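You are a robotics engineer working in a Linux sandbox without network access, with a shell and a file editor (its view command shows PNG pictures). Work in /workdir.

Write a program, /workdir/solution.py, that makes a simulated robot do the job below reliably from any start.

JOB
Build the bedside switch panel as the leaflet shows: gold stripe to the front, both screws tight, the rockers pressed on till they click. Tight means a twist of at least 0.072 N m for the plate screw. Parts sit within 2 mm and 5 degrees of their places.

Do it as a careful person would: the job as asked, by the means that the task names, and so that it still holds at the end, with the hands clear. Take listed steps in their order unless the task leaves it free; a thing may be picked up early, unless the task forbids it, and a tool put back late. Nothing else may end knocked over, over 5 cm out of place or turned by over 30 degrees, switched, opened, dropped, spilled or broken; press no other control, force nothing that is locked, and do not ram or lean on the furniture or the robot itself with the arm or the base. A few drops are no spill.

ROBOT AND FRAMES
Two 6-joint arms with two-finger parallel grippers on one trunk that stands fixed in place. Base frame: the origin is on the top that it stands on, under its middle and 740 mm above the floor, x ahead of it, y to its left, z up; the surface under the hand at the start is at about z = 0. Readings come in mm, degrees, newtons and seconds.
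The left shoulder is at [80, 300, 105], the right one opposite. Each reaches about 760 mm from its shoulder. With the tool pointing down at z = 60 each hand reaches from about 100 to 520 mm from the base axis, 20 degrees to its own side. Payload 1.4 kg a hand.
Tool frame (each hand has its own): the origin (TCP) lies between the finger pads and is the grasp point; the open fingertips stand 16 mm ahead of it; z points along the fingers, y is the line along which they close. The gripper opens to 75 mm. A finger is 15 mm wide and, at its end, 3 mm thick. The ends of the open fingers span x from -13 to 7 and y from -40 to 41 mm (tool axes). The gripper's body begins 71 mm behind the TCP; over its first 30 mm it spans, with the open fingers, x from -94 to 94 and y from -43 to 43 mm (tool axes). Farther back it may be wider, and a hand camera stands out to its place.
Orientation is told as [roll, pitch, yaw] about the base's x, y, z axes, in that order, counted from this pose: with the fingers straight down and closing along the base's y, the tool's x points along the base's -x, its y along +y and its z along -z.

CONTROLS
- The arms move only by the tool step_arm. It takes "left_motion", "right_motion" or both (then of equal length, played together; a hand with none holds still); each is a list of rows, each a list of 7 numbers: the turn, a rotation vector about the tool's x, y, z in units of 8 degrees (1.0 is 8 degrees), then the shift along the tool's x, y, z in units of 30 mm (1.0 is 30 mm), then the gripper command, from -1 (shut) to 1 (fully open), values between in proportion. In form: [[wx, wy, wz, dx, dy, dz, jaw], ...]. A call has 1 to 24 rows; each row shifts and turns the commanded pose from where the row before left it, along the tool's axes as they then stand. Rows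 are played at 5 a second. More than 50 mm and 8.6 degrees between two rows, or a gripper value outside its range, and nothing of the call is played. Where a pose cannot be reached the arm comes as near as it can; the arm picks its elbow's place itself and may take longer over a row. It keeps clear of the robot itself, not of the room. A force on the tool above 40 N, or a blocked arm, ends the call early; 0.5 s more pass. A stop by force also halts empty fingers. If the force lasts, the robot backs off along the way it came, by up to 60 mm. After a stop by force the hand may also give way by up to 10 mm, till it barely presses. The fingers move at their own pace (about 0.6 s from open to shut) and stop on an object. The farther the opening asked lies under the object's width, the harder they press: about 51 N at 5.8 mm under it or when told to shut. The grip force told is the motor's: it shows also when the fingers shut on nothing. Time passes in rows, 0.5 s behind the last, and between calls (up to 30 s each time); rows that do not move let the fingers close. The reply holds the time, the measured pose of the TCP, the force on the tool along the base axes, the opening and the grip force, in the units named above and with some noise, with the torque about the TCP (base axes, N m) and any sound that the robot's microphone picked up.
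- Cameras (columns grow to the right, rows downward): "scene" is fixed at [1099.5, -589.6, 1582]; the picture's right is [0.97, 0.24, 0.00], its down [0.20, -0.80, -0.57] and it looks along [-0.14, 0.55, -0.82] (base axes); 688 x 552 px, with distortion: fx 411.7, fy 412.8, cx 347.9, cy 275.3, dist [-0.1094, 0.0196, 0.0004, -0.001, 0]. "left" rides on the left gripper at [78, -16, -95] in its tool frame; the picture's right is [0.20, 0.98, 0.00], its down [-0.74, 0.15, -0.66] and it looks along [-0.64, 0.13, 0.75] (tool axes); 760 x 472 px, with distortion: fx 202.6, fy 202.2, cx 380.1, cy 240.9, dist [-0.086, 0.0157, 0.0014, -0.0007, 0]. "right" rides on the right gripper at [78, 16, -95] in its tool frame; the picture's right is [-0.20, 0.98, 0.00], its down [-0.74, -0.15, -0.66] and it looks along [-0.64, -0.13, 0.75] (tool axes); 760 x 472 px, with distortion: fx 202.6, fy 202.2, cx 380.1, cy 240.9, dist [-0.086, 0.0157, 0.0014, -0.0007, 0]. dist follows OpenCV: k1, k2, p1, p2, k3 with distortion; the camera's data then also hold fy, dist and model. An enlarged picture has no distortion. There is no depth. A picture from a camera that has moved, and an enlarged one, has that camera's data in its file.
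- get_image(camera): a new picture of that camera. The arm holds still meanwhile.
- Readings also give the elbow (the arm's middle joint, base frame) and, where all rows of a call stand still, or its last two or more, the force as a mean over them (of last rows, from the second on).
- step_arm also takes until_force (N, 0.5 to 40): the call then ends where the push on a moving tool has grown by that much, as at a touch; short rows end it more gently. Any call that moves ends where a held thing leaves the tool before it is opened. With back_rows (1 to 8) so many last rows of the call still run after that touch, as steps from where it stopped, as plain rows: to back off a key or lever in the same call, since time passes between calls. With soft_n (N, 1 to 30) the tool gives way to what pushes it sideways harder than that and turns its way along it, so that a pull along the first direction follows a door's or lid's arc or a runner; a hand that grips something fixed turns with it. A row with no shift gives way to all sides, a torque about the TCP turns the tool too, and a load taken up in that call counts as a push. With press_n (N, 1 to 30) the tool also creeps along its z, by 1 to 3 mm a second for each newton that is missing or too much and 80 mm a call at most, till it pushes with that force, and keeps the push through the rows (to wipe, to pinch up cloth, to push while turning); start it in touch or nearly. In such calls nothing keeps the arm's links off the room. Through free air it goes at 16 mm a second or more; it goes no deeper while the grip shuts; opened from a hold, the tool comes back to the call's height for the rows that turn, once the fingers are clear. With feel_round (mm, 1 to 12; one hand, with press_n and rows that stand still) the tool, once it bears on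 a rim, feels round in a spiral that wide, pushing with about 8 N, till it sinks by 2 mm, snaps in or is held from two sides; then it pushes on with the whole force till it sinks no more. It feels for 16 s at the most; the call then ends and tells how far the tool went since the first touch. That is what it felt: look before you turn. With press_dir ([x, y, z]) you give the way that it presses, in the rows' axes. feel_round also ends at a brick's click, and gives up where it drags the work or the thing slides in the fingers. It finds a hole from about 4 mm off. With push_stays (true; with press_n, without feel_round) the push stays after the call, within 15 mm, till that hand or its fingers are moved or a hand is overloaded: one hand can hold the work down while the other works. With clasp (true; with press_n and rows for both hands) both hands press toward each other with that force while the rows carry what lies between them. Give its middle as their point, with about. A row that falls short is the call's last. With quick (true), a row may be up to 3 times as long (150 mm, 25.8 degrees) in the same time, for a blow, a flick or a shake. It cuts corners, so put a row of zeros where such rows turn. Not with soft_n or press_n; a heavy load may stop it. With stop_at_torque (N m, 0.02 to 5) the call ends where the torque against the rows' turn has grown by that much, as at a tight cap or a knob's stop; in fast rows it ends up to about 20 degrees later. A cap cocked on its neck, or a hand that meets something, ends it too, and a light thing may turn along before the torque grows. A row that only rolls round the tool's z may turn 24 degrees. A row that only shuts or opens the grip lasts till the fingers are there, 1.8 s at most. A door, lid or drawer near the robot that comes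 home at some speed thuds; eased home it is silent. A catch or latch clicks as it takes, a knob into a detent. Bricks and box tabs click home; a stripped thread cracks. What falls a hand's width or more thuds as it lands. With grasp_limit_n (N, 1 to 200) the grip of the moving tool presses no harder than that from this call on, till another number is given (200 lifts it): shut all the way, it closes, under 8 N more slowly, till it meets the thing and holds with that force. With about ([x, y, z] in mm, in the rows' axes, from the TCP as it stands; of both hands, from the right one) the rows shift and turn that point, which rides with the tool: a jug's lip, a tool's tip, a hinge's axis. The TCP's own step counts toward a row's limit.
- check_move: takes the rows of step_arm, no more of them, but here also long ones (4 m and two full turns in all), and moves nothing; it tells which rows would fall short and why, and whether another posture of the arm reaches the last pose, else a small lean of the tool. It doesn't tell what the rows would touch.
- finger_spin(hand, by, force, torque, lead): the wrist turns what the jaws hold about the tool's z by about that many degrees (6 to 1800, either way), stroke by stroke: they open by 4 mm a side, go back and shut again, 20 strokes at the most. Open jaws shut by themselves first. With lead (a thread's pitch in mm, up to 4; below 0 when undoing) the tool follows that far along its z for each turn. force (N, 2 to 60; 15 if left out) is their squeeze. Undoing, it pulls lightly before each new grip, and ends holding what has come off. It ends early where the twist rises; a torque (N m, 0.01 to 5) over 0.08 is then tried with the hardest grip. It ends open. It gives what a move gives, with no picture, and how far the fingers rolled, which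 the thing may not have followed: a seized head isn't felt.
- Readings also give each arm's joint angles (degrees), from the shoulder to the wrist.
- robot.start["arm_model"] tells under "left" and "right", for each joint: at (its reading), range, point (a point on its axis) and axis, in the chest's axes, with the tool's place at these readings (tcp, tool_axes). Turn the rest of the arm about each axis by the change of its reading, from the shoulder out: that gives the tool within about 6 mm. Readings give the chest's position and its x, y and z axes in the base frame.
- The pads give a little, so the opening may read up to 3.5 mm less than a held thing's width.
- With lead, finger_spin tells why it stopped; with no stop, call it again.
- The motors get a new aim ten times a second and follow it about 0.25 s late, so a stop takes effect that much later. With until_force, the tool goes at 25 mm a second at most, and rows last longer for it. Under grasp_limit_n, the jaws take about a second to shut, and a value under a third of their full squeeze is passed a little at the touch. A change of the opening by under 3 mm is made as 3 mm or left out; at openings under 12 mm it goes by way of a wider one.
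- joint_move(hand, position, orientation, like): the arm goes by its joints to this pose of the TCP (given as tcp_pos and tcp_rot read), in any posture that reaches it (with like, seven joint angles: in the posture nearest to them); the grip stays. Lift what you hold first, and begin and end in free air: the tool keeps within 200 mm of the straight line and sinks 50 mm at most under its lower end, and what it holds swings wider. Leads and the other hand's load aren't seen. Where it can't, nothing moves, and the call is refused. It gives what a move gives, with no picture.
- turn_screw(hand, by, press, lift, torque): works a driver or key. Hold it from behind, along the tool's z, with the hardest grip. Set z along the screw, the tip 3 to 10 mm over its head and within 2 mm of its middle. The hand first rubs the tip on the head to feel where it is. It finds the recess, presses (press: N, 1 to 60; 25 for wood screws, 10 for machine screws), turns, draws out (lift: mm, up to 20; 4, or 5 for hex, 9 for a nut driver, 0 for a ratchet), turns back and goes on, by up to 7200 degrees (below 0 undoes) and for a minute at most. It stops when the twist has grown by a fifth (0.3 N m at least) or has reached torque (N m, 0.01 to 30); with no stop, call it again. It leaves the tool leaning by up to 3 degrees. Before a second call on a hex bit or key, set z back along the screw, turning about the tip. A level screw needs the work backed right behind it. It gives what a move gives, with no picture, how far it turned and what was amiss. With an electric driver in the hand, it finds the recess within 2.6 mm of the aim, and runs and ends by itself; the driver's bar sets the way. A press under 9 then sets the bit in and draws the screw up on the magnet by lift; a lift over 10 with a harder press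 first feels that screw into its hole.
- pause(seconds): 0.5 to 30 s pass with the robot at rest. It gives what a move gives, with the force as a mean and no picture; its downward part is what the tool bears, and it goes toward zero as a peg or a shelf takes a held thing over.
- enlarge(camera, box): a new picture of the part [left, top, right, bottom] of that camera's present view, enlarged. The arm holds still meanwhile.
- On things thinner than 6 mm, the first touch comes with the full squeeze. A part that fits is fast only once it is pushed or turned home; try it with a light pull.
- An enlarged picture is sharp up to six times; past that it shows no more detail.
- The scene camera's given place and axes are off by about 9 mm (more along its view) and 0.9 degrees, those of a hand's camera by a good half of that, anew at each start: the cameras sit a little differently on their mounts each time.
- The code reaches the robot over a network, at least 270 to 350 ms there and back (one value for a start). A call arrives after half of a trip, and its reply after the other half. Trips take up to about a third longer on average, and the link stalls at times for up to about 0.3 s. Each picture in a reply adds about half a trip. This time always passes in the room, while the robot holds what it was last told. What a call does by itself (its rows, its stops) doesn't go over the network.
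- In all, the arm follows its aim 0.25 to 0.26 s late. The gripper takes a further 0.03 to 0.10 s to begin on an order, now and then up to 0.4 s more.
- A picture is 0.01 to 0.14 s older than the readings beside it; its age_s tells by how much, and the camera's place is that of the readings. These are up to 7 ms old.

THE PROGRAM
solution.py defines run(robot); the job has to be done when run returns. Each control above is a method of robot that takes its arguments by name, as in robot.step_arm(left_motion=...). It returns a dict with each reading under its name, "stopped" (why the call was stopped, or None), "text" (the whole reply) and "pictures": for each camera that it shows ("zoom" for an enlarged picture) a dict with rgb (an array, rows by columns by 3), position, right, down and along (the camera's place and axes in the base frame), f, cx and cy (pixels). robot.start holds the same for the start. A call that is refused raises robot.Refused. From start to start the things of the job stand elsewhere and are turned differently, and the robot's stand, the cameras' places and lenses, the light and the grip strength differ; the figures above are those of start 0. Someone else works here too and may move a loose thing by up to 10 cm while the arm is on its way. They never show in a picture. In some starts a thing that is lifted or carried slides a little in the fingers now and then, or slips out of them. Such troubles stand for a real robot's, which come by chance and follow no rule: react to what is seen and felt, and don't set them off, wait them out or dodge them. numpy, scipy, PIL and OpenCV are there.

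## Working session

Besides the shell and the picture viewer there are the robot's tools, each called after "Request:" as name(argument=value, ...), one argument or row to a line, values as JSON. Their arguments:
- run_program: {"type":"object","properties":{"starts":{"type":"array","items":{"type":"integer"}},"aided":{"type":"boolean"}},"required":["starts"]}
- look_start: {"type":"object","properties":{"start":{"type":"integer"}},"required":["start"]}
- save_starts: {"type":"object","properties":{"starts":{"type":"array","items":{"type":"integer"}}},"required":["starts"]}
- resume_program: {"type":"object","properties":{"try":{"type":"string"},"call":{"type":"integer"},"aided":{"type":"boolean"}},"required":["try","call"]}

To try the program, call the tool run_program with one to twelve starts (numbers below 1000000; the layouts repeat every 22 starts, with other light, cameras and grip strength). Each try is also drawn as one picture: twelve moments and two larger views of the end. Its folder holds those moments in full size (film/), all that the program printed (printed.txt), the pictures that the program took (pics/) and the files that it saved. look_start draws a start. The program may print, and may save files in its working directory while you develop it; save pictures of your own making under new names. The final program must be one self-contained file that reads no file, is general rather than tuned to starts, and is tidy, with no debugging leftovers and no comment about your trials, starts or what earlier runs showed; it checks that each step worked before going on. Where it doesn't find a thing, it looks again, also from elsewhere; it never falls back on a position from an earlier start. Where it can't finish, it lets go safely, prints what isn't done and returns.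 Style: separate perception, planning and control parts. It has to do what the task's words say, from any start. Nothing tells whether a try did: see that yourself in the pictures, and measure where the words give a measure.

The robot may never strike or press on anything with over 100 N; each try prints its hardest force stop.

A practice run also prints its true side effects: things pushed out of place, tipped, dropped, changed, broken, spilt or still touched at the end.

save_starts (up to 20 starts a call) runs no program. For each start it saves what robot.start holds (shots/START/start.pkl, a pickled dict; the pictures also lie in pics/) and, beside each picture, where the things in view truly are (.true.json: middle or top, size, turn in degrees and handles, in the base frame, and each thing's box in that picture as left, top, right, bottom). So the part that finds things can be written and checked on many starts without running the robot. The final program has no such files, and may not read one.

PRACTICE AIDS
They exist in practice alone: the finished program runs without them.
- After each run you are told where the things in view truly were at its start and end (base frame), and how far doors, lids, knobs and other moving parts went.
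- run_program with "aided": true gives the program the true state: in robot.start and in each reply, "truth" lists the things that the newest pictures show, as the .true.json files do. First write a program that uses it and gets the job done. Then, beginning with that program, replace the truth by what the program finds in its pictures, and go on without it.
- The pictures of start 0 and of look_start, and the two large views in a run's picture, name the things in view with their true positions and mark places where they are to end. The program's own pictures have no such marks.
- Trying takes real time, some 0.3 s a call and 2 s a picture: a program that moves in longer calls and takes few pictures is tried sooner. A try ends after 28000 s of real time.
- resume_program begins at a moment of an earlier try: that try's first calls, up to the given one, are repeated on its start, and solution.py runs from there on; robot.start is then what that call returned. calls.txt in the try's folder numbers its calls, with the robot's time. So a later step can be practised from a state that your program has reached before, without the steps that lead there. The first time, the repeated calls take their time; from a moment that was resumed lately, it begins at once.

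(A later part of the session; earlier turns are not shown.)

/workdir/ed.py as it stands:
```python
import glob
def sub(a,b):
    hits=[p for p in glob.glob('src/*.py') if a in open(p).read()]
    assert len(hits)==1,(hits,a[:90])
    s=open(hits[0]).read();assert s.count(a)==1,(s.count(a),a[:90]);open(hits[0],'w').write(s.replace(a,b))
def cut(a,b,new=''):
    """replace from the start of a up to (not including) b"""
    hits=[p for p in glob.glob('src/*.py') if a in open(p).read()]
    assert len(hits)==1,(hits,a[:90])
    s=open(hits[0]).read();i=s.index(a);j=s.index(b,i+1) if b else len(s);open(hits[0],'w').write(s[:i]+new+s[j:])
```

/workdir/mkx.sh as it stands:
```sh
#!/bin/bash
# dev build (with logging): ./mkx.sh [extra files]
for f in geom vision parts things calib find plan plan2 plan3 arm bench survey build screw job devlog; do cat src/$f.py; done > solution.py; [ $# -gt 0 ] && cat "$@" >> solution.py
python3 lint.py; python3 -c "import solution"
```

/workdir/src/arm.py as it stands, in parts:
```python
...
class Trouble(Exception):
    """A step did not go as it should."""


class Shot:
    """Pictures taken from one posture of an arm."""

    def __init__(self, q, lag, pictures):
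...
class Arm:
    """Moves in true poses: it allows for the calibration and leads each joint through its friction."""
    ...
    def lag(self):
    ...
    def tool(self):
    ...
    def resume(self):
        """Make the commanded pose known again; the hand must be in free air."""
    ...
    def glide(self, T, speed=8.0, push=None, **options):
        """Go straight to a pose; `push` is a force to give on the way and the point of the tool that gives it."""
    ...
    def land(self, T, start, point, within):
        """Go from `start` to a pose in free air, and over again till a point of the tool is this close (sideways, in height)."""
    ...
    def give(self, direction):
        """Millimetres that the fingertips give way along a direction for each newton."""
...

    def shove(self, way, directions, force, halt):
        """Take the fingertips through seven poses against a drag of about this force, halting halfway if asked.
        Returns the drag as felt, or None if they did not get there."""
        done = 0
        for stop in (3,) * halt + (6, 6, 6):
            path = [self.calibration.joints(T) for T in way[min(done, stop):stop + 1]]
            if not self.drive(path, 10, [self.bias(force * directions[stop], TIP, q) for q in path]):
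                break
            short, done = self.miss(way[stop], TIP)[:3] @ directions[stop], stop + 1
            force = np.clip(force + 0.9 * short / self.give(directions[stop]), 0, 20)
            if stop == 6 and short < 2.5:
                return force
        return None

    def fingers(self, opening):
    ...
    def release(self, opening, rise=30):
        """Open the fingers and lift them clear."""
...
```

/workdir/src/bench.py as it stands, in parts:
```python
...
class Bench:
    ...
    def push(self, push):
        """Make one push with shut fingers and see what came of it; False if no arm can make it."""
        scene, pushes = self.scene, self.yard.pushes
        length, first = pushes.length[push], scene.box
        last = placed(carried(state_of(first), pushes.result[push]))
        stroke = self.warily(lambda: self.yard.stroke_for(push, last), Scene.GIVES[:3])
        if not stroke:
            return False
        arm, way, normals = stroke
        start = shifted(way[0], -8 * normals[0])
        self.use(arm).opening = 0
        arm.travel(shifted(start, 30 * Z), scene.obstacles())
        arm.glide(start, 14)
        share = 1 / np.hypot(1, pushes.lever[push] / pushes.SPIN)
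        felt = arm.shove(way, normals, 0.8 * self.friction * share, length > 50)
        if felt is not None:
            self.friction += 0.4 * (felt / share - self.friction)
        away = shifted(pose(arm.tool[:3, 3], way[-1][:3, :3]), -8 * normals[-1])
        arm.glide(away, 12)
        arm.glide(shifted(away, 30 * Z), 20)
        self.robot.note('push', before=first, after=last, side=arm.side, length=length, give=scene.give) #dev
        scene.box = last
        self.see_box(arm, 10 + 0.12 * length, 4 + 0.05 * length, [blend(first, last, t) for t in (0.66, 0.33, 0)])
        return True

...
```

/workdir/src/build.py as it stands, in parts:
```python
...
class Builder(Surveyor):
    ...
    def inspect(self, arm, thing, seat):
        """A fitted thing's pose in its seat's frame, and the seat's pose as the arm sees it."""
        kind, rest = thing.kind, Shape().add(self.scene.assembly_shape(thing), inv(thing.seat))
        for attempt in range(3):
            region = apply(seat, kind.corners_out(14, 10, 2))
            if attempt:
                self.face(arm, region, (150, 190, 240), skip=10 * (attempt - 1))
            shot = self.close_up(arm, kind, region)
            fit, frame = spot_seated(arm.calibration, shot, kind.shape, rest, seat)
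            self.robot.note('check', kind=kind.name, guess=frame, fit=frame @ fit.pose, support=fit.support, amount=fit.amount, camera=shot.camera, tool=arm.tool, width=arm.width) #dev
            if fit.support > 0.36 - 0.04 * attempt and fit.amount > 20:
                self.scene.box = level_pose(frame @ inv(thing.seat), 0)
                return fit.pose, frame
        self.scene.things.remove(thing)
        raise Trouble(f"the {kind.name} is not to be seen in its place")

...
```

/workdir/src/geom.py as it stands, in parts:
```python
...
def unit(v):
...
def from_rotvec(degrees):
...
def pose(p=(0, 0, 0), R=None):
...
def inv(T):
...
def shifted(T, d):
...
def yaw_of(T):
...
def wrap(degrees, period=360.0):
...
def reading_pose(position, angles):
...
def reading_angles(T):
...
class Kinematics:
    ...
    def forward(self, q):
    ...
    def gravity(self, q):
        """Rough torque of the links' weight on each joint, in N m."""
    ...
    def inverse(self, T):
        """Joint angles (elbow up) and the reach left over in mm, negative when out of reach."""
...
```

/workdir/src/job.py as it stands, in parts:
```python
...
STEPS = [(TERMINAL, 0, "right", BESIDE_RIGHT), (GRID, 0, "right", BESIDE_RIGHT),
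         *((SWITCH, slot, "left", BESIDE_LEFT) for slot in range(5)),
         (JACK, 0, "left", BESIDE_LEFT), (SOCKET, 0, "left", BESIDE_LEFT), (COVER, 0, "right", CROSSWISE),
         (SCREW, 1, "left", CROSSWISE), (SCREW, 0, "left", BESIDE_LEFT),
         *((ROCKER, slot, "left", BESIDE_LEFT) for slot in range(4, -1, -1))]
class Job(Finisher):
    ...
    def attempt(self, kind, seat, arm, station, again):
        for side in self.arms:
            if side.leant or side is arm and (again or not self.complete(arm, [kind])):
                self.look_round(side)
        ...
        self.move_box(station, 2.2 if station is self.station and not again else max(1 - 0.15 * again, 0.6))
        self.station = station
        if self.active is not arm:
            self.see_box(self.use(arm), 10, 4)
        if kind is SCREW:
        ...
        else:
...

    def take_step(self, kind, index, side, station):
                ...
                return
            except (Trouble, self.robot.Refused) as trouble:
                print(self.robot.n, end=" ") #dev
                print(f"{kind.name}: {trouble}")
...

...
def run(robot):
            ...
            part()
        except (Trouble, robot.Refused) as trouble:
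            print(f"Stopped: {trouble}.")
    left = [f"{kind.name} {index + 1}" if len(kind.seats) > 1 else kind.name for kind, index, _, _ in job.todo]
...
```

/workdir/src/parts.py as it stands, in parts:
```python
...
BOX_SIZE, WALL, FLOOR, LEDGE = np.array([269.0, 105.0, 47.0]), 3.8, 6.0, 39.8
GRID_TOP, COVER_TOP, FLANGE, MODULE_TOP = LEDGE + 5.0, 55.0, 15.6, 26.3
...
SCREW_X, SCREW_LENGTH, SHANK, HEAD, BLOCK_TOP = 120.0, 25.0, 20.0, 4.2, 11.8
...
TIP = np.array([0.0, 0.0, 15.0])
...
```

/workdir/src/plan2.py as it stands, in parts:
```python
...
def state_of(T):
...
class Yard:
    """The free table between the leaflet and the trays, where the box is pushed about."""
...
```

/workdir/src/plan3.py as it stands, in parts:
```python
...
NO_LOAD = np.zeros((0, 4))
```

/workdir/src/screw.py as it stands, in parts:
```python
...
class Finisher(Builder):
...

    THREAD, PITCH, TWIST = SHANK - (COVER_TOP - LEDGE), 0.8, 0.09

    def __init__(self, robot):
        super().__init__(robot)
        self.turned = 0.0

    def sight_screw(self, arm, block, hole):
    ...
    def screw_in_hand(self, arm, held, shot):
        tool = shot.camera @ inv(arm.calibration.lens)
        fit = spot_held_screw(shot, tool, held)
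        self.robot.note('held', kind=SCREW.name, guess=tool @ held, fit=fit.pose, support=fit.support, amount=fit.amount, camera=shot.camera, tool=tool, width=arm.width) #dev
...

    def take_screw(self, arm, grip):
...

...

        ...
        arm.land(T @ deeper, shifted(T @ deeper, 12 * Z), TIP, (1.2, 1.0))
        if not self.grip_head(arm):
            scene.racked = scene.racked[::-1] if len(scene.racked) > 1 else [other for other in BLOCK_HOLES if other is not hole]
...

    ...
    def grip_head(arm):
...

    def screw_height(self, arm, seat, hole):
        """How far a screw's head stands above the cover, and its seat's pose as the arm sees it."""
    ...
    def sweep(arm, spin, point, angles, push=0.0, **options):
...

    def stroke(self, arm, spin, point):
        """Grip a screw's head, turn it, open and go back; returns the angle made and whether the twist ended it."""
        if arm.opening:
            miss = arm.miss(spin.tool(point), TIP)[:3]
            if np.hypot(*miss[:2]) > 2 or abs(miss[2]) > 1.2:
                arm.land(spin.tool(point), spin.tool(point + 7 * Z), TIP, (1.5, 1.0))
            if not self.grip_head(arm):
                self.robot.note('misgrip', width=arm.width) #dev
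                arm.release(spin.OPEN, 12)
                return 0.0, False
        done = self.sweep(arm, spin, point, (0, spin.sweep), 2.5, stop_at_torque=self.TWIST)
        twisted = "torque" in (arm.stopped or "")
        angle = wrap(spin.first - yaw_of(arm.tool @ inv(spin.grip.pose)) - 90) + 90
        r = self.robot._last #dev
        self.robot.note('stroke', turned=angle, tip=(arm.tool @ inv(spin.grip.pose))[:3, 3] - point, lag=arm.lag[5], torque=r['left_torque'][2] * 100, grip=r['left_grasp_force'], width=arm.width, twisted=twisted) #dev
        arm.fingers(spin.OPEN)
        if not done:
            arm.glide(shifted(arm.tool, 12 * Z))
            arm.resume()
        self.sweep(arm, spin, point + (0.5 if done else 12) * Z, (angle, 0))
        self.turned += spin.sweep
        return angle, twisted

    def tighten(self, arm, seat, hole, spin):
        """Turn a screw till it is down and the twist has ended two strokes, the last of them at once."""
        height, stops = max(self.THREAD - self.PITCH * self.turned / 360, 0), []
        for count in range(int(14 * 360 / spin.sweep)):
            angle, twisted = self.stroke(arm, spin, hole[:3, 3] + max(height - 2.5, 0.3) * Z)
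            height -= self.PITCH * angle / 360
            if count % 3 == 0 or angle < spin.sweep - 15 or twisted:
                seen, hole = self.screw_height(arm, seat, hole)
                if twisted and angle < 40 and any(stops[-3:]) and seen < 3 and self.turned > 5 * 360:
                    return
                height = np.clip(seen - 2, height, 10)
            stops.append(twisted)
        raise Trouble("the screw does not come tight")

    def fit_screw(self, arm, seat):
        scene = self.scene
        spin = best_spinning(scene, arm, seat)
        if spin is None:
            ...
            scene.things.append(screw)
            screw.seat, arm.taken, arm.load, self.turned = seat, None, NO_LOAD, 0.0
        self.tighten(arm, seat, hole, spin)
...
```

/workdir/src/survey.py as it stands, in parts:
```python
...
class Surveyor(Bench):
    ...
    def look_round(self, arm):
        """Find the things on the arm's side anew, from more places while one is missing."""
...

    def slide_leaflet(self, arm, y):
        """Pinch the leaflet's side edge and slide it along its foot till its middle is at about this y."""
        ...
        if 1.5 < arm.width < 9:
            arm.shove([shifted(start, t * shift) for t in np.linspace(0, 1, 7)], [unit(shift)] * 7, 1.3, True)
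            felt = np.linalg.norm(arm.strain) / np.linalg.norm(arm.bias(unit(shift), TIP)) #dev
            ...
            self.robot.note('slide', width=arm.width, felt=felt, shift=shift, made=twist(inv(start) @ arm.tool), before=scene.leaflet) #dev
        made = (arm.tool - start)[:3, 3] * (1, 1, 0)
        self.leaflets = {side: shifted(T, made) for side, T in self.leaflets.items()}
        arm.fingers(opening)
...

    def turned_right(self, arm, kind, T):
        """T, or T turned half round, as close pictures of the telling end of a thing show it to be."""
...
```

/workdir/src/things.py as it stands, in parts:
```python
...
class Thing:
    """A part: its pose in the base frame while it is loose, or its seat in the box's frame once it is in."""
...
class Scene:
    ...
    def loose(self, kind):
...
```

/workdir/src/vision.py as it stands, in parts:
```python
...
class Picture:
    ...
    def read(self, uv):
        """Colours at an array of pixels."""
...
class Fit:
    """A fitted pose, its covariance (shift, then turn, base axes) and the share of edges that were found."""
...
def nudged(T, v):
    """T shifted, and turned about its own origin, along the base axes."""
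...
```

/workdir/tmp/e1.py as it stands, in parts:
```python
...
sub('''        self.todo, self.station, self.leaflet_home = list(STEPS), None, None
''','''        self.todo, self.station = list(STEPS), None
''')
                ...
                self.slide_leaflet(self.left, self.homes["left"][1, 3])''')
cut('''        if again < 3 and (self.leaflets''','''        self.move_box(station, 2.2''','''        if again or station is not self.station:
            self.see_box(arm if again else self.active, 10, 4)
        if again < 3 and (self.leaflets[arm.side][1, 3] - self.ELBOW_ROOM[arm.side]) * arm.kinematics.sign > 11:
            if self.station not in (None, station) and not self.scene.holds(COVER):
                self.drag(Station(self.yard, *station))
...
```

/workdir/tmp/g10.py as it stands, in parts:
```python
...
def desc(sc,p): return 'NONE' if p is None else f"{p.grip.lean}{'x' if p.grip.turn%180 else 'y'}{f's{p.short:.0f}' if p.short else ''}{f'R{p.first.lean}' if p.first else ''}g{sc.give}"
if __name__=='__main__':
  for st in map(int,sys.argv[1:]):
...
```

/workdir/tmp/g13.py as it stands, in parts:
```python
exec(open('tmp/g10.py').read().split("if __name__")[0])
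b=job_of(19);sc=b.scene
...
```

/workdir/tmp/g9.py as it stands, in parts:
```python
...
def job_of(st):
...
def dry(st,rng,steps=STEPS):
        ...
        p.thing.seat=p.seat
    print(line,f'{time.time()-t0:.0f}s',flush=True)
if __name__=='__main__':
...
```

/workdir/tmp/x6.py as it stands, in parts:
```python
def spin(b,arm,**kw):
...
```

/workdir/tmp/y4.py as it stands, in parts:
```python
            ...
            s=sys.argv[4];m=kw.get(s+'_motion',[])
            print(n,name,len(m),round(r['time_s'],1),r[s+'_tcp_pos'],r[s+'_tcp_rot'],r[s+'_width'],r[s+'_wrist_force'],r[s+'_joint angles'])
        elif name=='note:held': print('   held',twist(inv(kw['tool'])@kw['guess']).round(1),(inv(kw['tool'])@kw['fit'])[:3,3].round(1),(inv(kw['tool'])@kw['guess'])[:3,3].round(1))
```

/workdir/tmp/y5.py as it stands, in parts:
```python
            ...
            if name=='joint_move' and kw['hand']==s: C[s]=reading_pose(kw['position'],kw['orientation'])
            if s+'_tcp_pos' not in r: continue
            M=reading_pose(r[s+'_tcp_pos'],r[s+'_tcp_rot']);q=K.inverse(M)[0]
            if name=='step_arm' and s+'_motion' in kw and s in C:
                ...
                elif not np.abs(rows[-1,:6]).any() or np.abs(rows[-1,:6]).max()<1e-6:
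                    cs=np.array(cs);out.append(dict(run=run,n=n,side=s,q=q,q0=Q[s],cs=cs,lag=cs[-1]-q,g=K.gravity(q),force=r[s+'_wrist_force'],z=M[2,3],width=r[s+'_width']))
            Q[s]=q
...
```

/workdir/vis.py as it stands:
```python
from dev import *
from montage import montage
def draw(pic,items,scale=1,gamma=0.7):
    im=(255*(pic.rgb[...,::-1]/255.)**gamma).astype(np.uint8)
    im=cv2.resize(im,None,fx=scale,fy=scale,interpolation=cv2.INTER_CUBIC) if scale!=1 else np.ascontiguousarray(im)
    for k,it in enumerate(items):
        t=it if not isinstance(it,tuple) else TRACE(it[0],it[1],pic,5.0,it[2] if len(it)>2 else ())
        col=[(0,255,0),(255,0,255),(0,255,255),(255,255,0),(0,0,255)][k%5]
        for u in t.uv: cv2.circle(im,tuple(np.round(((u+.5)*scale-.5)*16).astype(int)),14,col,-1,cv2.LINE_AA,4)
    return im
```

```bash
cd /workdir; cat src/find.py; cat tmp/f0.py; cat tmp/base.py
```

```text
# ======================================================================================
# Perception: finding the things on the table
# ======================================================================================

# For each kind: a hue (red and blue against green, as logarithms) and the x's, y's and z at which it shows.
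RED, BLUE, WHITE, ORANGE, GREEN, WOOD = (0.55, -0.17), (-0.28, 0.3), (0.02, -0.09), (0.46, -0.52), (-0.28, -0.38), (0.3, -0.42)
PAINT = {SWITCH: (RED, (0,), (-3, 0, 3), 30.5), JACK: (BLUE, both(5), both(15), MODULE_TOP),
         SOCKET: (WHITE, both(5), both(12), MODULE_TOP), ROCKER: (WHITE, both(4), (-12, 0, 12), 11),
         TERMINAL: (ORANGE, (-15, -5, 5, 15), both(5), 20), GRID: (GREEN, (-110, -50, 50, 110), both(25), 5),
         COVER: (WHITE, (-110, -50, 50, 110), both(31), 8), BLOCK: (WOOD, (-8, 0, 8), both(4), BLOCK_TOP),
         DRIVER: (RED, (-8, 0, 8), (-8, 0, 8), 100)}


def off_hue(colours, hue):
    colours = colours + 4
    return np.linalg.norm(np.clip(np.log(colours[..., ::2] / colours[..., 1:2]), -0.55, 0.55) - hue, axis=-1)


def off_colour(kind, T, pics):
    """How far the hue of a thing at T lies from that of its kind."""
    hue, xs, ys, z = PAINT[kind]
    points = apply(T, [(x, y, z) for x in xs for y in ys])
    colours = [pic.read(pic.project(points)) for pic in pics if pic.clear(points).all()]
    return off_hue(np.median(np.vstack(colours), 0), hue) if colours else 1.0


def upper_edges(shape, spacing):
    """Points, directions (radians) and weights along the level edges of a shape that show from above."""
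    e = shape.edges[(shape.edges[:, 8] > 0.9) & (shape.edges[:, 2] == shape.edges[:, 5])]
    way = e[:, 3:6] - e[:, 0:3]
    length = np.linalg.norm(way, axis=1)
    count = np.ceil(length / spacing).astype(int)
    index = np.repeat(np.arange(len(e)), count)
    fraction = np.concatenate([(np.arange(n) + 0.5) / n for n in count])
    points = e[index, 0:3] + fraction[:, None] * way[index]
    shown = ~shape.hides(points + 0.3 * Z, 1e4 * Z)
    weights = (e[:, 13] * length / count)[index][shown]
    return points[shown], np.arctan2(way[:, 1], way[:, 0])[index][shown], weights / weights.sum()


def evidence(pics, points, blur, hue):
    """At an array of points, as a mean over the pictures: edge strength along 12 level directions, then a hue's presence."""
    total, amount = np.full((13, *points.shape[:2]), 0.005), 0.05
    for pic in pics:
        uv = pic.project(points)
        dx, dy = pic.project(points + X) - uv, pic.project(points + Y) - uv
        weight = pic.open_view(points) * np.minimum(np.abs(dx[..., 0] * dy[..., 1] - dx[..., 1] * dy[..., 0]), 1)
        shrink, maps = pic.edge_maps(max(2, round(0.75 * blur)))
        u, v = (np.clip((uv[..., i] + 0.5) / shrink + 1, 0, maps.shape[2 - i] - 1).astype(int) for i in (0, 1))
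        for k, a in enumerate(np.arange(12) * np.pi / 12):
            along = np.cos(a) * dx + np.sin(a) * dy
            total[k] += weight * maps[np.round(np.arctan2(along[..., 0], -along[..., 1]) * 12 / np.pi).astype(int) % 12, v, u]
        total[12] += weight * np.exp(-(off_hue(pic.read(uv), hue) / 0.3) ** 2)
        amount = amount + weight
    return (total / amount).astype(np.float32)


def scan(shape, pics, area, level, blur, count, paint=(WHITE, (), (), 0)):
    """The flat poses within an area (x and y ranges) at which a shape's upper edges and paint best meet the pictures."""
    points, directions, weights = upper_edges(shape, 3 * blur)
    painted = np.array([(x, y, paint[3]) for x in paint[1] for y in paint[2]]).reshape(-1, 3)
    points, weights = np.vstack([points, painted]), np.r_[weights, np.full(len(painted), 0.3) / max(len(painted), 1)]
    radius = np.linalg.norm(points[:, :2], axis=1).max()
    rim = int(radius / blur) + 2
    xs, ys = (np.arange(min(span) - rim * blur, max(span) + rim * blur, blur) for span in area)
    cells = np.stack(np.meshgrid(xs, ys, 0.0, indexing="ij"), -1)[:, :, 0]
    heights = np.round(points[:, 2] / blur) * blur
    plans = {h: evidence(pics, cells + (level + h) * Z, blur, paint[0]) for h in set(heights)}
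    size, yaws = np.array(cells.shape[:2]) - 2 * rim, np.arange(-90, 90, np.degrees(1.1 * blur / radius))
    scores = np.zeros((len(yaws), *size), np.float32)
    for score, yaw in zip(scores, yaws):
        places = np.round((points @ rot("z", yaw).T)[:, :2] / blur).astype(int) + rim
        layers = np.r_[np.round((directions + np.radians(yaw)) * 12 / np.pi) % 12, [12] * len(painted)].astype(int)
        for (i, j), layer, h, weight in zip(places, layers, heights, weights):
            score += weight * plans[h][layer, i:i + size[0], j:j + size[1]]
    best = scores.max(0)
    peaks = np.argwhere(best == ndimage.maximum_filter(best, 5))
    peaks = peaks[np.argsort(-best[tuple(peaks.T)])[:count]]
    return [flat_pose(xs[i + rim], ys[j + rim], level, yaws[scores[:, i, j].argmax()]) for i, j in peaks]


def overlap(a, b):
    """Whether two things stand in one another's place."""
    return any((np.abs(apply(inv(one.pose), other.pose[:3, 3])[:2]) < one.kind.high[:2] + other.kind.high[:2].min() - 4).all()
               for one, other in ((a, b), (b, a)))


def search(kind, count, pics, area, scene, known):
    """Up to `count` loose things of a kind in an area, clear of the known ones; their front may be either side."""
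    rise, blur = (BATTENS / TRAY_FLOOR, 4) if kind in (GRID, COVER) else (1, 2)
    offsets, fits = lattice(x=(blur + 1, 1.5), y=(blur + 1, 1.5), yaw=(12 / blur, 6 / blur)), []
    for T in scan(kind.shape, pics, area, rise * TRAY_FLOOR, blur, 3 * count + 3, PAINT[kind]):
        T[2, 3] = rise * scene.level_at(T[:3, 3])
        taken = scene.behind_leaflet(T[:3, 3]) or any(overlap(Thing(kind, T), other) for other in known)
        if not taken and off_colour(kind, T, pics) < 0.35:
            fit = locate(kind.shape, T, pics, offsets, 1.5, [4, 4, 1, 0.2, 0.2, 6], tries=1)
            merit = fit.support - 1.5 * max(off_colour(kind, fit.pose, pics) - 0.15, 0)
            MERITS.append((kind, merit, fit, off_colour(kind, fit.pose, pics))) #dev
            if merit > 0.36 and fit.amount > 10:
                fits.append((merit, Thing(kind, flat_pose(*fit.pose[:2, 3], T[2, 3], yaw_of(fit.pose)))))
    found = []
    for _, thing in sorted(fits, key=lambda item: -item[0]):
        if len(found) < count and not any(overlap(thing, other) for other in found):
            found.append(thing)
    return found


def facing(shape, T, pics):
    """Above 0 if the pictures show a lopsided shape turned as at T, below 0 if they show it turned half round."""
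    marks, doubt = shape.lopsided(), [1, 1, 1, 0.2, 0.2, 0.5]
    one, other = (support_at(marks, refine(shape, T @ pose(R=rot("z", turn)), pics, doubt).pose, pics) for turn in (0, 180))
    return one - other
MERITS = [] #dev
import os,time
os.environ['SRC']='geom vision parts things calib find plan plan2 plan3 arm bench survey build screw job'
exec(open('tmp/base.py').read())
STS=(11,12,15,16,17,18,19,21)
class Fake:
    def __init__(s,L):
        s.start=dict(L[0][3]);s.start['pictures']={c:pic(p) for c,p in s.start['pictures'].items()}
    def note(s,*a,**k): pass
def load30(st):
    L=load(f'runs/030_start{st}');R=Fake(L);P={x[0]:x for x in L if x[3].get('pictures')};S={'left':[],'right':[]};T={}
    for n,name,kw,r,w in L:
        if name=='note:view': S[kw['side']].append(Shot(kw['q'],kw['lag'],[Picture(pic(P[n][3]['pictures'][kw['side']]))]))
        for t in r.get('truth',[]): T[t['name'],tuple(t['centre'])]=t
    return R,S,list(T.values())
def fingers(a,S):
    c=a.calibration
    for o in S: o.pictures[0].pose=c.lens;o.pictures[0].hidden_by=[]
    f=locate(hand_shape(75),np.eye(4),[o.pictures[0] for o in S],lattice(x=(9,3),y=(9,1.5),z=(9,3)),1.5,[5,5,5,.7,.7,.7])
    a.survey.add_fingers(c.lens,f);a.survey.adjust();return f
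def calibrated(st):
    R,S,T=load30(st);A={};TS=tray_shape()
    for side in S:
        a=A[side]=Arm(R,side);f=fingers(a,S[side]);o=a.aim(S[side][2]);sg=a.kinematics.sign
        G=scan(BOX.shape,o.pictures,((380,620),(-140,140)),0,5,1)[0]
        b=locate(BOX.shape,G,o.pictures,lattice(x=(9,3),y=(9,3),z=(16,4),yaw=(3,1.5),roll=(3,3),pitch=(3,3)),2.5,[20]*3+[5]*3)
        a.survey.add('box',0,o,b);a.survey.adjust()
        G=scan(TS,[a.aim(o).pictures[0] for o in S[side]],((400,560),(sg*220,sg*420)),0,5,1)[0];G=G@pose(R=rot('z',90*round(wrap(90-yaw_of(G))/90)))
        for i in (3,0,1):
            o=a.aim(S[side][i]);g=spot(a.calibration,o,TS,a.survey.places.get('tray',G),6,2);a.survey.add('tray',0,o,g);a.survey.adjust()
        for o in S[side]: a.aim(o)
    return R,S,T,A
import sys,pickle,json,os
for f in os.environ.get('SRC','geom vision parts things calib plan').split(): exec(compile(open(f'src/{f}.py').read(),f'src/{f}.py','exec'))
from dev import *
import vis; vis.TRACE=Trace
from vis import draw,montage
exec(open('tmp/aid.py').read())
LF=pickle.load(open('data/leaf.pkl','rb'))
def truth(st):
    T={}
    for c in ('scene','left','right'):
        for t in json.load(open(f'shots/{st}/pics/000_{c}.true.json'))['things']: T[t['name'],tuple(t['centre'])]=t
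    return list(T.values())
def scene_of(st): return aided_scene(truth(st),LF[int(st)%10])
```

```bash
cd /workdir; python3 - <<'E'
from ed import *
sub('''    def shove(self, way, directions, force, halt):
        """Take the fingertips through seven poses against a drag of about this force, halting halfway if asked.
        Returns the drag as felt, or None if they did not get there."""
        done = 0
        for stop in (3,) * halt + (6, 6, 6):''','''    def shove(self, way, directions, force, most, halt):
        """Take the fingertips through seven poses against a drag of about `force`, giving at `most` so much and halting
        halfway if asked. Returns the drag as felt, or None if they did not get there."""
        done = 0
        for stop in (3, 6, 6, 6) if halt else (6, 6, 6):''')
sub("self.give(directions[stop]), 0, 20)","self.give(directions[stop]), 0, most)")
sub("0.8 * self.friction * share, length > 50)","0.8 * self.friction * share, 20, length > 50)")
sub("[unit(shift)] * 7, 1.3, True)","[unit(shift)] * 7, 1.3, 3.5, True)")
cut("        made = (arm.tool - start)[:3, 3] * (1, 1, 0)\n","    def turned_right",'''        made, before = (arm.tool - start)[:3, 3] * (1, 1, 0), dict(self.leaflets)
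        self.leaflets[arm.side] = shifted(scene.leaflet, made)
        arm.fingers(opening)
        arm.glide(shifted(grip, made) @ pose(-30 * Z), 12)
        self.look_round(arm)
        self.leaflets = {side: scene.leaflet @ inv(before[arm.side]) @ T for side, T in before.items()}
        self.yard = Yard(scene, self.arms)

''')
sub("self.todo, self.station = list(STEPS), None","self.todo, self.station, self.worker = list(STEPS), None, None")
cut("        if again < 3 and (self.leaflets","            if self.station not in",'''        in_the_way = (self.leaflets[arm.side][1, 3] - self.ELBOW_ROOM[arm.side]) * arm.kinematics.sign > 11
        if in_the_way and (arm is not self.worker or again == 2):
''')
sub("        self.station = station\n","        self.station, self.worker = station, arm\n")
sub("            except (Trouble, self.robot.Refused) as trouble:\n","            except (*MISHAPS, self.robot.Refused) as trouble:\n                where(trouble) #dev\n")
sub("        except (Trouble, robot.Refused) as trouble:\n","        except (*MISHAPS, robot.Refused) as trouble:\n            where(trouble) #dev\n")
sub('''    """A step did not go as it should."""
''','''    """A step did not go as it should."""


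MISHAPS = Trouble, ArithmeticError, LookupError, ValueError
MISHAPS = (Exception,) #dev
''')
sub("THREAD, PITCH, TWIST = SHANK - (COVER_TOP - LEDGE), 0.8, 0.09","THREAD, PITCH = SHANK - (COVER_TOP - LEDGE), 0.8\n    TIGHT, TOO_TIGHT = 0.072, 0.17")
sub("        self.turned = 0.0\n","        self.turns, self.twists = 0.0, []\n")
cut("    def stroke(self, arm, spin, point):","    def fit_screw",'''    def stroke(self, arm, spin, point):
        """Grip a screw's head, turn it, note the wrist's twist, open and go back; returns the turns made."""
        if arm.opening:
            miss = arm.miss(spin.tool(point), TIP)[:3]
            if np.hypot(*miss[:2]) > 2 or abs(miss[2]) > 1.2:
                arm.land(spin.tool(point), spin.tool(point + 7 * Z), TIP, (1.5, 1.0))
            if not self.grip_head(arm):
                self.robot.note('misgrip', width=arm.width) #dev
                arm.release(spin.OPEN, 12)
                return 0.0
        done = self.sweep(arm, spin, point, (0, spin.sweep), 2.5, stop_at_torque=self.TOO_TIGHT)
        angle = wrap(spin.first - yaw_of(arm.tool @ inv(spin.grip.pose)) - 90) + 90
        if done:
            self.twists.append(abs(arm.lag[5]) * Arm.STIFFNESS[5])
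        elif self.twists and "torque" in (arm.stopped or ""):
            self.twists.append(np.median(self.twists) + 1.2 * self.TIGHT)
        r = self.robot._last #dev
        self.robot.note('stroke', turned=angle, turns=self.turns + angle / 360, tip=(arm.tool @ inv(spin.grip.pose))[:3, 3] - point, lag=arm.lag[5], torque=r['left_torque'][2] * 100, grip=r['left_grasp_force'], width=arm.width) #dev
        arm.fingers(spin.OPEN)
        if not done:
            arm.glide(shifted(arm.tool, 12 * Z))
            arm.resume()
        self.sweep(arm, spin, point + (0.5 if done else 12) * Z, (angle, 0))
        return angle / 360

    def firm(self):
        """Whether the whole thread has been run down and the last strokes met a twist beyond that of the free ones."""
        spare = self.turns - self.THREAD / self.PITCH
        if spare < -0.25 or not self.twists:
            return False
        rise = np.array(self.twists[-2:]) - np.median(self.twists)
        return rise.min() > self.TIGHT or rise[-1] > 1.8 * self.TIGHT or spare > 2

    def tighten(self, arm, seat, hole, spin):
        """Turn a screw till it is firm and its head is seen to be down."""
        height = max(self.THREAD - self.PITCH * self.turns, 0)
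        for count in range(int(14 * 360 / spin.sweep)):
            turns = self.stroke(arm, spin, hole[:3, 3] + max(height - 2.5, 0.3) * Z)
            self.turns, height = self.turns + turns, height - self.PITCH * turns
            if count % 3 == 0 or not turns or self.firm():
                seen, hole = self.screw_height(arm, seat, hole)
                if self.firm() and seen < min(self.turns - 4.8, 3.5):
                    return
                height = np.clip(seen - 2, height, 10)
        raise Trouble("the screw does not come tight")

''')
sub("screw.seat, arm.taken, arm.load, self.turned = seat, None, NO_LOAD, 0.0","screw.seat, arm.taken, arm.load, self.turns, self.twists = seat, None, NO_LOAD, 0.0, []")
open('src/devlog.py','a').write('''
def where(e):
    import traceback
    if not isinstance(e,Trouble): print('BUG',repr(e)[:200],[(f.name,f.lineno) for f in traceback.extract_tb(e.__traceback__)[-4:]])
''')
E
cat > tmp/mock.py <<'E'
"""kinematic mock with fake vision: exercises code paths. usage: mock.py start seed pfail"""
exec(open('tmp/g10.py').read().split("if __name__")[0])
import inspect,traceback,collections
st,seed,pf=int(sys.argv[1]),int(sys.argv[2]),float(sys.argv[3]);rng=np.random.default_rng(seed)
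def where(e):
    if not isinstance(e,Trouble): traceback.print_exception(e)
b=job_of(st);R=b.robot;b.homes=dict(b.leaflets)
class Refused(Exception): pass
class Mock:
    Refused=Refused
    def __init__(s):
        s.start=R.start;s.n=0;s.rows=0;s.S={a.side:dict(k=a.kinematics,q=b.REST.copy(),cmd=a.kinematics.forward(b.REST),w=75.,a=a) for a in b.arms};s.notes=collections.Counter()
    def note(s,what,/,**k):
        s.notes[what]+=1
        if what in os.environ.get('SHOW','').split(): print(s.n,what,{a:(np.round(state_of(v)) if np.shape(v)==(4,4) else v) for a,v in k.items()})
    def reply(s,text='',stopped=None):
        r=dict(text=text,stopped=stopped);s.n+=1
        for side,d in s.S.items():
            T=d['k'].forward(d['q']);r.update({side+'_tcp_pos':T[:3,3],side+'_tcp_rot':reading_angles(T),side+'_width':d['w'],side+'_joint angles':[0]*7,side+'_wrist_force':[0,0,0],side+'_torque':[0,0,0],side+'_grasp_force':0})
        s._last=r;return r
    def follow(s,d,extra=0):
        c=d['k'].inverse(d['cmd'])[0];band=Arm.FRICTION[0]+Arm.FRICTION[1]*np.abs(d['k'].gravity(c));band[5]+=extra
        c=c-d['a'].strain
        d['q']=np.clip(d['q'],c-band,c+band)
    def joint_move(s,hand,position,orientation,like):
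        d=s.S[hand];d['cmd']=reading_pose(position,orientation);return s.reply()
    def step_arm(s,left_motion=None,right_motion=None,**o):
        d=s.S['left' if left_motion else 'right'];F={f.function:f.frame.f_locals for f in inspect.stack(0)};text=''
        rows=left_motion or right_motion;assert 1<=len(rows)<=24 and np.isfinite(rows).all()
        for i,row in enumerate(rows):
            row=np.array(row);assert np.linalg.norm(row[:3])*8<=8.6 and np.linalg.norm(row[3:6])*30<=50 and abs(row[6])<=1;s.rows+=1
            d['cmd']=d['cmd']@pose(row[3:6]*30,from_rotvec(row[:3]*8));s.follow(d,.9*('stop_at_torque' in o and b.turns>6))
            w=(row[6]+1)*37.5
            if w<1 and 'fingers' in F:
                w=7.8 if 'grip_head' in F else F['pick']['grip'].width-1.5 if 'pick' in F else WALL if 'drag' in F else 2.7 if 'slide_leaflet' in F else 0
                if rng.random()<pf: w=0
                d['w']=w
            elif w>=1: d['w']=w
            elif rng.random()<pf/60: d['w']=0
            if rng.random()<pf/150:
                d['cmd']=d['k'].forward(d['q']);return s.reply('','was blocked')
        if 'press' in F and F['press'].get('force',0)>20 and rng.random()>pf: text='heard: snap'
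        return s.reply(text)
    def pic(s,side):
        d=s.S[side];p=dict(R.start['pictures'][side]);T=d['k'].forward(d['q'])@d['a'].calibration.mount
        p.update(position=T[:3,3],right=T[:3,0],down=T[:3,1],along=T[:3,2],rgb=p['rgb'][:8,:8]);s.n+=1;return p
    def get_image(s,camera): return dict(pictures={camera:s.pic(camera)})
    def enlarge(s,camera,box):
        assert box[2]>box[0]>=0 and box[3]>box[1]>=0 and box[2]<=760 and box[3]<=472,box
        return dict(pictures=dict(zoom=s.pic(camera)))
M=Mock();b.robot=M
for a in b.arms: a.robot=M;a.note(M.reply());a.command=a.q;a.survey.adjust=lambda *k:None
def fake(T):
    bad=rng.random()<pf
    return Fit(nudged(T,rng.normal(size=6)*(.2,.2,.1,0,0,.1)),np.eye(6),.1 if bad else .8,100)
def locate(shape,T,*a,**k):
    F=[f.function for f in inspect.stack(0)]
    if 'screw_height' in F: T=shifted(T,(max(5-.8*b.turns,0)-4)*Z)
    if 'spot_seated' in F and 'spot' not in F and rng.random()>pf: return Fit(T,np.eye(6),.2,100)
    return fake(T)
def refine(shape,T,*a,**k):
    if 'spot_held_screw' in [f.function for f in inspect.stack(0)]: return Fit(T,np.eye(6),.1,100)
    return fake(T)
def scan(*a,**k): return [b.scene.box]
def facing(*a): return rng.choice([-.5,.5])
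def search(kind,count,*a): return [Thing(kind,t.pose) for t in b.scene.loose(kind) if t.pose is not None][:count]
b.get_bearings=lambda:None;b.active=b.right
t0=time.time()
for part in (b.work,b.put_leaflet_back,b.stand_back):
    try: part()
    except Exception as e: where(e);print('Stopped',e)
print('\nleft',len(b.todo),'calls',M.n,'rows',M.rows,dict(M.notes),f'{time.time()-t0:.0f}s')
E
./mkx.sh; (SHOW="push slide" timeout 500 ./py tmp/mock.py 19 0 0 > tmp/mock1.txt 2>&1 &) ; timeout 500 ./py tmp/mock.py 12 1 0.08 2>&1 | tail -40 | cut -c1-250; sleep 5; cat tmp/mock1.txt | cut -c1-250
```

```text
used once: ['__getattr__', '_os', 'checkpoint', 'heapq', 'least_squares', 'on_level', 'persistent_id', 'persistent_load', 'restore', 'tilt_of']
te79 gr102 126 switch module: the left arm was blocked
sw225 252 switch module: the box is not where it was
278 switch module: the box is not where it was
sw317 338 switch module: the box is not where it was
sw375 sw398 405 switch module: the switch module is not in the hand
409 switch module: the left arm was blocked
sw455 te479 so501 573 cover plate: the right arm was blocked
co612 sc762 sc934 sw960 sw994 1003 switch rocker: the switch rocker is not in the hand
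1031 switch rocker: the box is not where it was
sw1076 sw1102 sw1128 
left 0 calls 1131 rows 7299 {'box': 41, 'slide': 2, 'find': 18, 'stock': 9, 'drag': 15, 'choice': 22, 'sight': 34, 'land': 75, 'held': 68, 'seat': 56, 'insert': 17, 'check': 32, 'facing': 4, 'misgrip': 6, 'spin': 2, 'screwpick': 2, 'stroke': 28, 'pus
```

```bash
cd /workdir; sleep 20; cat tmp/mock1.txt | cut -c1-250; (timeout 500 ./py tmp/mock.py 17 2 0.2 > tmp/mock2.txt 2>&1 &) ; timeout 500 ./py tmp/mock.py 11 3 0.14 2>&1 | tail -60 | cut -c1-200; sleep 30; cat tmp/mock2.txt | cut -c1-200
```

```text
12 slide {'width': 2.7, 'felt': np.float64(1.7976524926134536), 'shift': array([-1.3 , 68.58,  0.  ]), 'made': array([35.22, -0.39, 58.82,  0.07, -0.02,  0.03]), 'before': array([317., -45.,  91.])}
te68 gr91 111 slide {'width': 2.7, 'felt': np.float64(1.8389973475220047), 'shift': array([  0.02, -41.34,   0.  ]), 'made': array([21.9 ,  1.44, 35.03, -0.02,  0.01,  0.  ]), 'before': array([309.,  23.,  92.])}
sw155 sw189 sw223 sw258 sw281 te306 so328 349 slide {'width': 2.7, 'felt': np.float64(1.8547034960752893), 'shift': array([-0.03, 41.65,  0.  ]), 'made': array([21.  ,  0.26, 35.93,  0.07, -0.02,  0.04]), 'before': array([316., -18.,  91.])}
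co391 399 slide {'width': 2.7, 'felt': np.float64(1.8383303181157948), 'shift': array([ -0.11, -41.59,   0.  ]), 'made': array([22.03,  1.5 , 35.25, -0.03,  0.02, -0.  ]), 'before': array([309.,  23.,  92.])}
sc527 535 push {'before': array([396.,  -4.,  91.]), 'after': array([456., -14.,  70.]), 'side': 'left', 'length': np.float64(92.0), 'give': -5}
545 push {'before': array([456., -14.,  70.]), 'after': array([469.,  17.,  65.]), 'side': 'right', 'length': np.float64(37.0), 'give': -5}
555 push {'before': array([469.,  17.,  65.]), 'after': array([514., -18.,  38.]), 'side': 'left', 'length': np.float64(112.0), 'give': -5}
565 push {'before': array([514., -19.,  38.]), 'after': array([472.,  61.,  17.]), 'side': 'right', 'length': np.float64(112.0), 'give': -2}
573 push {'before': array([472.,  61.,  17.]), 'after': array([464., 110.,   0.]), 'side': 'right', 'length': np.float64(75.0), 'give': -5}
sc696 sw722 sw750 sw778 sw806 sw832 838 slide {'width': 2.7, 'felt': np.float64(1.8574365534743948), 'shift': array([  0.91, -26.96,   0.  ]), 'made': array([14.06,  0.18, 23.07, -0.02,  0.08, -0.01]), 'before': array([309., -18.,  92.])}

left 0 calls 853 rows 5783 {'box': 16, 'slide': 5, 'find': 10, 'stock': 5, 'drag': 6, 'choice': 15, 'sight': 22, 'land': 60, 'held': 55, 'seat': 47, 'insert': 17, 'check': 28, 'facing': 3, 'spin': 2, 'screwpick': 2, 'stroke': 32, 'push': 5, 'press': 
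te59 gr83 sw200 209 switch module: the switch module is not where it was
224 switch module: the left arm was blocked
260 switch module: the box is not where it was
sw299 308 switch module: the box is not where it was
335 switch module: the box is not where it was
361 switch module: the box is not where it was
sw398 sw432 439 switch module: the switch module is not in the hand
464 switch module: the box is not where it was
489 switch module: the box is not where it was
518 switch module: the box is not where it was
sw560 571 telephone jack module: the box is not where it was
598 telephone jack module: the box is not where it was
618 telephone jack module: the left arm was blocked
te656 so680 co748 sc890 958 screw: the screw was not gripped
sc1111 sw1141 sw1167 sw1196 sw1225 sw1253 Stopped the left arm was blocked

left 0 calls 1283 rows 8492 {'box': 45, 'drag': 12, 'choice': 28, 'sight': 42, 'land': 82, 'held': 73, 'seat': 62, 'insert': 17, 'check': 32, 'facing': 6, 'slide': 2, 'find': 34, 'stock': 17, 'misgrip
te59 70 grid frame: the box is not where it was
gr106 201 switch module: the switch module was not gripped
sw235 sw275 285 switch module: the left arm was blocked
327 switch module: the box is not where it was
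344 switch module: the left arm was blocked
375 switch module: the box is not where it was
sw431 sw455 464 switch module: the switch module is not in the hand
sw500 516 telephone jack module: the box is not where it was
538 telephone jack module: the telephone jack module is not where it was
571 telephone jack module: the box is not where it was
te614 so637 co703 706 screw: the left arm was blocked
724 screw: the left arm was blocked
751 screw: the left arm was blocked
833 screw: the cover is not where it was
860 screw: the cover is not where it was
874 screw: the left arm was blocked
Stopped the screw could not be fitted

left 7 calls 880 rows 5671 {'box': 34, 'slide': 4, 'find': 36, 'stock': 18, 'drag': 9, 'choice': 20, 'sight': 36, 'land': 50, 'held': 52, 'seat': 37, 'insert': 11, 'check': 16, 'facing': 10, 'misgrip'
```

```bash
cd /workdir
for r in 034_start19 034_start2; do ./py tmp/a1.py $r 0 470 choice,insert,check,misgrip,press | cut -c1-150; done; ./py tmp/a1.py 034_start19 0 999 land | awk '{print $3,$4,$5}' | tr -d 'mis=()' | awk '{h=sqrt($1*$1+$2*$2); n++; if(h>1.5)a++; if(h>3)b++} END{print n,a,b}'
```

```text
103 choice terminal block 90.0 15.0 [0. 0.] 0.0 None False -5
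122 insert 0.0 -0.6 0.2 9.8 > 0.4 -1.0 5.7 > 0.2 0.2 1.7 > 0.4 -1.0 0.7 > 0.6 -0.5 1.4
125 check termin -0.6 -0.4 0.4 0.1 -0.1 0.0 | 0.66 228
136 choice grid frame 0.0 0.0 [0. 0.] 0.0 None False -5
158 insert 0.0 0.1 -0.9 12.0 > 0.2 0.1 5.4 > 0.2 0.1 5.4 > 0.6 0.3 -0.1 > 0.1 -0.1 0.9
161 check grid f 0.5 0.3 0.3 -0.1 0.1 0.1 | 0.72 442
203 choice switch module 90.0 20.0 [0. 0.] 0.0 None False -5
221 insert 0.0 0.4 1.0 19.8 > 1.3 -0.7 16.8 > 1.2 0.6 15.7 > 1.2 -1.0 15.0 > 1.3 -1.5 15.7
229 insert 0.0 0.5 -1.6 21.1 > -0.3 -2.3 16.7 > -1.0 -0.7 13.6 > -0.7 -1.7 -0.6 > -1.3 -2.5 -0.5
232 check switch -0.8 1.0 0.2 -0.0 0.1 -0.5 | 0.55 189
232 choice switch module 0.0 0.0 [0. 0.] 0.0 (90, 20) [285. 330.   0.] -5
253 misgrip width=51.00 wanted=47
273 insert 0.0 0.7 0.1 17.9 > 0.8 -0.2 14.9 > 1.6 2.4 13.4 > 2.0 0.2 -3.3 > 3.2 0.2 -3.2
276 check switch 0.2 -0.3 -0.4 0.2 -0.1 -0.2 | 0.57 185
276 choice switch module 0.0 0.0 [0. 0.] 0.0 (90, 20) [285. 330.   0.] -5
299 misgrip width=54.80 wanted=47
317 insert 0.0 0.4 0.0 19.1 > 0.9 -0.3 14.9 > 1.4 2.2 14.0 > 2.2 0.9 -2.9 > 2.6 0.2 -2.5
320 check switch -0.1 0.6 -0.3 0.1 -0.2 -0.2 | 0.52 183
320 choice switch module 0.0 5.0 [0. 0.] 0.0 (180, -5) [285. 330.  75.] -5
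352 insert 0.0 0.7 -2.0 19.1 > 1.6 -1.8 14.7 > 1.9 2.8 13.7 > 1.3 0.3 -3.3 > 2.2 0.9 -2.9
355 check switch -0.1 -0.2 -0.5 0.1 -0.1 -0.2 | 0.51 182
355 choice switch module 90.0 -15.0 [0. 0.] 6.5 None False -5
375 insert 7.5 2.0 -1.0 23.4 > 0.6 -0.4 18.1 > -1.2 2.5 7.6 > -1.6 1.6 6.5 > -1.3 1.3 7.1
378 check switch 0.2 0.2 -0.6 -0.1 0.1 -0.4 | 0.53 193
380 choice telephone jack module 0.0 15.0 [0. 0.] 0.0 None False -5
399 insert 0.0 -0.4 0.1 19.2 > 1.3 -0.0 14.3 > 1.7 1.9 11.0 > 1.0 0.8 -0.8 > 0.7 0.8 -0.5
402 check teleph 0.0 0.4 -0.2 0.2 -0.0 -0.3 | 0.54 190
402 choice socket module 0.0 20.0 [0. 0.] 0.0 None False -5
425 insert 0.0 0.7 -1.2 20.2 > 1.0 0.3 13.3 > 0.5 1.2 2.1 > 0.6 0.4 0.3 > 1.0 1.6 -0.0
428 check socket 0.2 0.5 -0.2 0.3 0.5 0.1 | 0.65 229
74 choice terminal block 270.0 20.0 [0. 0.] 0.0 None False -5
91 insert 0.0 -0.6 -1.1 11.9 > -0.5 0.3 6.1 > -0.5 0.7 4.4 > -0.2 0.8 0.3 > 0.3 0.2 0.6
94 check termin -0.6 -0.7 0.4 0.1 0.0 -0.3 | 0.63 221
96 choice grid frame 0.0 0.0 [0. 0.] 0.0 None False -5
113 insert 0.0 -2.0 -0.9 12.1 > 0.0 -2.1 5.7 > 0.0 -2.1 5.7 > -0.2 -1.1 -0.0 > -0.6 -1.0 0.8
116 check grid f -0.2 -0.6 0.3 0.0 0.1 -0.0 | 0.71 407
160 choice switch module 90.0 20.0 [0. 0.] 0.0 None False -5
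182 insert 0.0 0.6 0.4 22.1 > -0.5 -0.6 17.0 > -1.2 0.6 16.4 > -0.7 0.8 14.8 > -0.8 0.2 15.3
190 insert 0.0 -0.3 0.1 21.5 > 0.4 -1.3 16.2 > -0.8 -1.2 10.2 > -0.7 -1.4 -0.7 > -0.8 -1.5 -0.5
193 check switch -0.8 1.1 0.2 0.0 -0.0 -0.3 | 0.66 171
193 choice switch module 90.0 20.0 [0. 0.] 6.0 None False -5
210 insert 8.0 0.6 0.6 22.2 > 1.1 -1.0 16.9 > -0.8 -1.3 11.6 > -0.5 -1.5 7.8 > -0.8 -2.0 8.2
213 check switch -0.3 0.6 0.0 0.1 0.1 -0.2 | 0.63 175
213 choice switch module 90.0 0.0 [0. 0.] 6.0 (90, 20) [285. 330.   0.] -5
248 insert 7.5 0.8 -0.1 20.6 > -1.1 -1.1 14.5 > -2.0 1.1 9.8 > -0.9 0.1 6.7 > -1.1 -0.8 7.1
251 check switch 0.0 0.4 -0.5 -0.2 0.1 0.3 | 0.70 172
251 choice switch module 90.0 -5.0 [0. 0.] 6.0 (90, 20) [285. 330.   0.] -5
290 insert 7.0 2.4 0.1 23.7 > 0.1 -0.2 16.8 > -2.3 1.1 7.9 > -1.2 -0.0 6.3 > -1.1 -0.1 7.3
293 check switch -0.0 0.5 -0.5 -0.2 0.0 0.1 | 0.68 173
293 choice switch module 90.0 -5.0 [0. 0.] 6.0 (90, 20) [285. 330.   0.] -5
330 insert 6.5 0.8 1.2 19.6 > -1.3 -0.2 15.5 > -1.8 1.7 7.7 > -1.3 0.0 5.1 > -0.6 0.6 5.7
333 check switch 0.2 0.4 -0.6 -0.2 0.0 -0.7 | 0.64 158
335 choice telephone jack module 90.0 -10.0 [0. 0.] 6.0 (0, 0) [285. 330.   0.] -5
366 insert 7.5 1.8 0.0 22.6 > 0.4 -0.9 16.1 > -1.6 1.2 11.1 > -1.4 -0.1 7.2 > -1.0 -0.1 8.2
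369 check teleph 0.1 0.5 -0.3 -0.1 0.1 -0.4 | 0.73 231
369 choice socket module 0.0 40.0 [0. 0.] 0.0 (0, 0) [285. 330.   0.] 3
398 insert 0.0 -0.6 -0.1 20.6 > 0.8 0.1 17.1 > 0.7 2.0 15.8 > 1.2 -0.1 0.1 > 1.7 1.0 0.7
401 check socket 1.0 0.4 -0.5 0.3 0.2 0.0 | 0.72 197
448 choice cover plate 0.0 5.0 [-40.   38.4] 5.5 None False -5
466 insert 4.5 0.4 -0.1 12.5 > 0.3 -0.9 4.3 > 0.3 -0.9 4.3 > 0.3 -0.2 3.2 > 0.9 -0.0 3.6
469 check cover  0.9 -0.0 -0.3 0.2 0.2 0.2 | 0.77 193
63 16 2
```

```bash
cd /workdir; ./py tmp/a1.py 034_start19 240 262 sight,land,held,misgrip| cut -c1-150; ./py tmp/a1.py 034_start19 288 306 sight,land,held,misgrip | cut -c1-150; ./py tmp/y4.py 034_start19 250 260 left | cut -c1-100
```

```text
241 held switch 0.9 0.6 -0.4 0.0 0.0 -0.0 | 0.55 224
243 held switch 0.0 0.0 0.0 -0.0 0.0 -0.0 | 0.48 228
248 sight switch 1.8 -0.9 1.5 0.0 -0.1 -0.0 | 0.44 433
250 land miss=(0.7 -0.5 1.2)
252 land miss=(0.2 0.4 0.5)
253 misgrip width=51.00 wanted=47
256 sight switch -0.7 -2.4 1.3 -0.0 -0.1 -0.4 | 0.45 436
258 land miss=(1.5 -0.5 1.2)
260 land miss=(-0.7 -0.4 -0.7)
289 held switch -0.0 0.0 0.0 -0.0 -0.0 -0.0 | 0.49 225
294 sight switch 2.8 -1.1 -0.7 -0.0 -0.1 -0.0 | 0.42 421
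296 land miss=(0.7 -0.9 -1.2)
298 land miss=(-1.4 -0.9 0.6)
299 misgrip width=54.80 wanted=47
302 sight switch -1.4 1.1 0.9 -0.0 -0.1 0.1 | 0.46 436
304 land miss=(-0.6 -0.2 -0.5)
250 step_arm 4 608.9 [281.2, 329.6, 32.6] [1.0, 0.8, 2.5] 59.1 [-0.5, -0.3, 1.6] [-6.1, 3.7, 0.0, 12
251 step_arm 5 610.8 [281.6, 326.8, 45.2] [0.5, 1.0, 2.2] 59.1 [-0.6, 0.8, -2.2] [-5.8, 2.9, 0.0, 12
252 step_arm 4 612.4 [281.8, 327.6, 33.4] [0.8, 1.0, 2.2] 59.1 [-0.5, 1.2, 1.0] [-5.7, 3.9, 0.0, 122
253 step_arm 2 614.3 [281.8, 327.4, 33.0] [0.9, 1.0, 2.1] 51.0 [-0.4, 1.5, 4.8] [-5.6, 3.9, 0.0, 122
254 step_arm 2 615.7 [281.9, 327.4, 32.9] [0.9, 1.0, 2.2] 59.1 [0.7, 0.4, 2.1] [-5.6, 3.9, 0.0, 122.
255 step_arm 6 617.8 [280.9, 327.5, 62.1] [0.6, 0.9, 2.5] 59.1 [0.4, 0.4, -1.8] [-6.0, 1.5, 0.0, 117
257 step_arm 5 620.3 [280.2, 326.2, 45.6] [0.9, 1.1, 1.7] 59.1 [-1.5, 0.2, 1.5] [-5.3, 2.6, 0.0, 120
258 step_arm 4 622.0 [279.8, 326.1, 32.7] [0.9, 1.5, 1.7] 59.1 [0.2, 0.3, 1.5] [-5.3, 3.9, 0.0, 122.
259 step_arm 5 623.8 [280.9, 326.0, 45.7] [0.9, 1.1, 1.8] 59.1 [0.3, 1.1, -1.2] [-5.3, 2.7, 0.0, 120
260 step_arm 4 625.4 [281.9, 326.0, 34.5] [0.9, 0.8, 1.8] 59.1 [-0.2, -0.5, 1.3] [-5.3, 3.6, 0.0, 12
```

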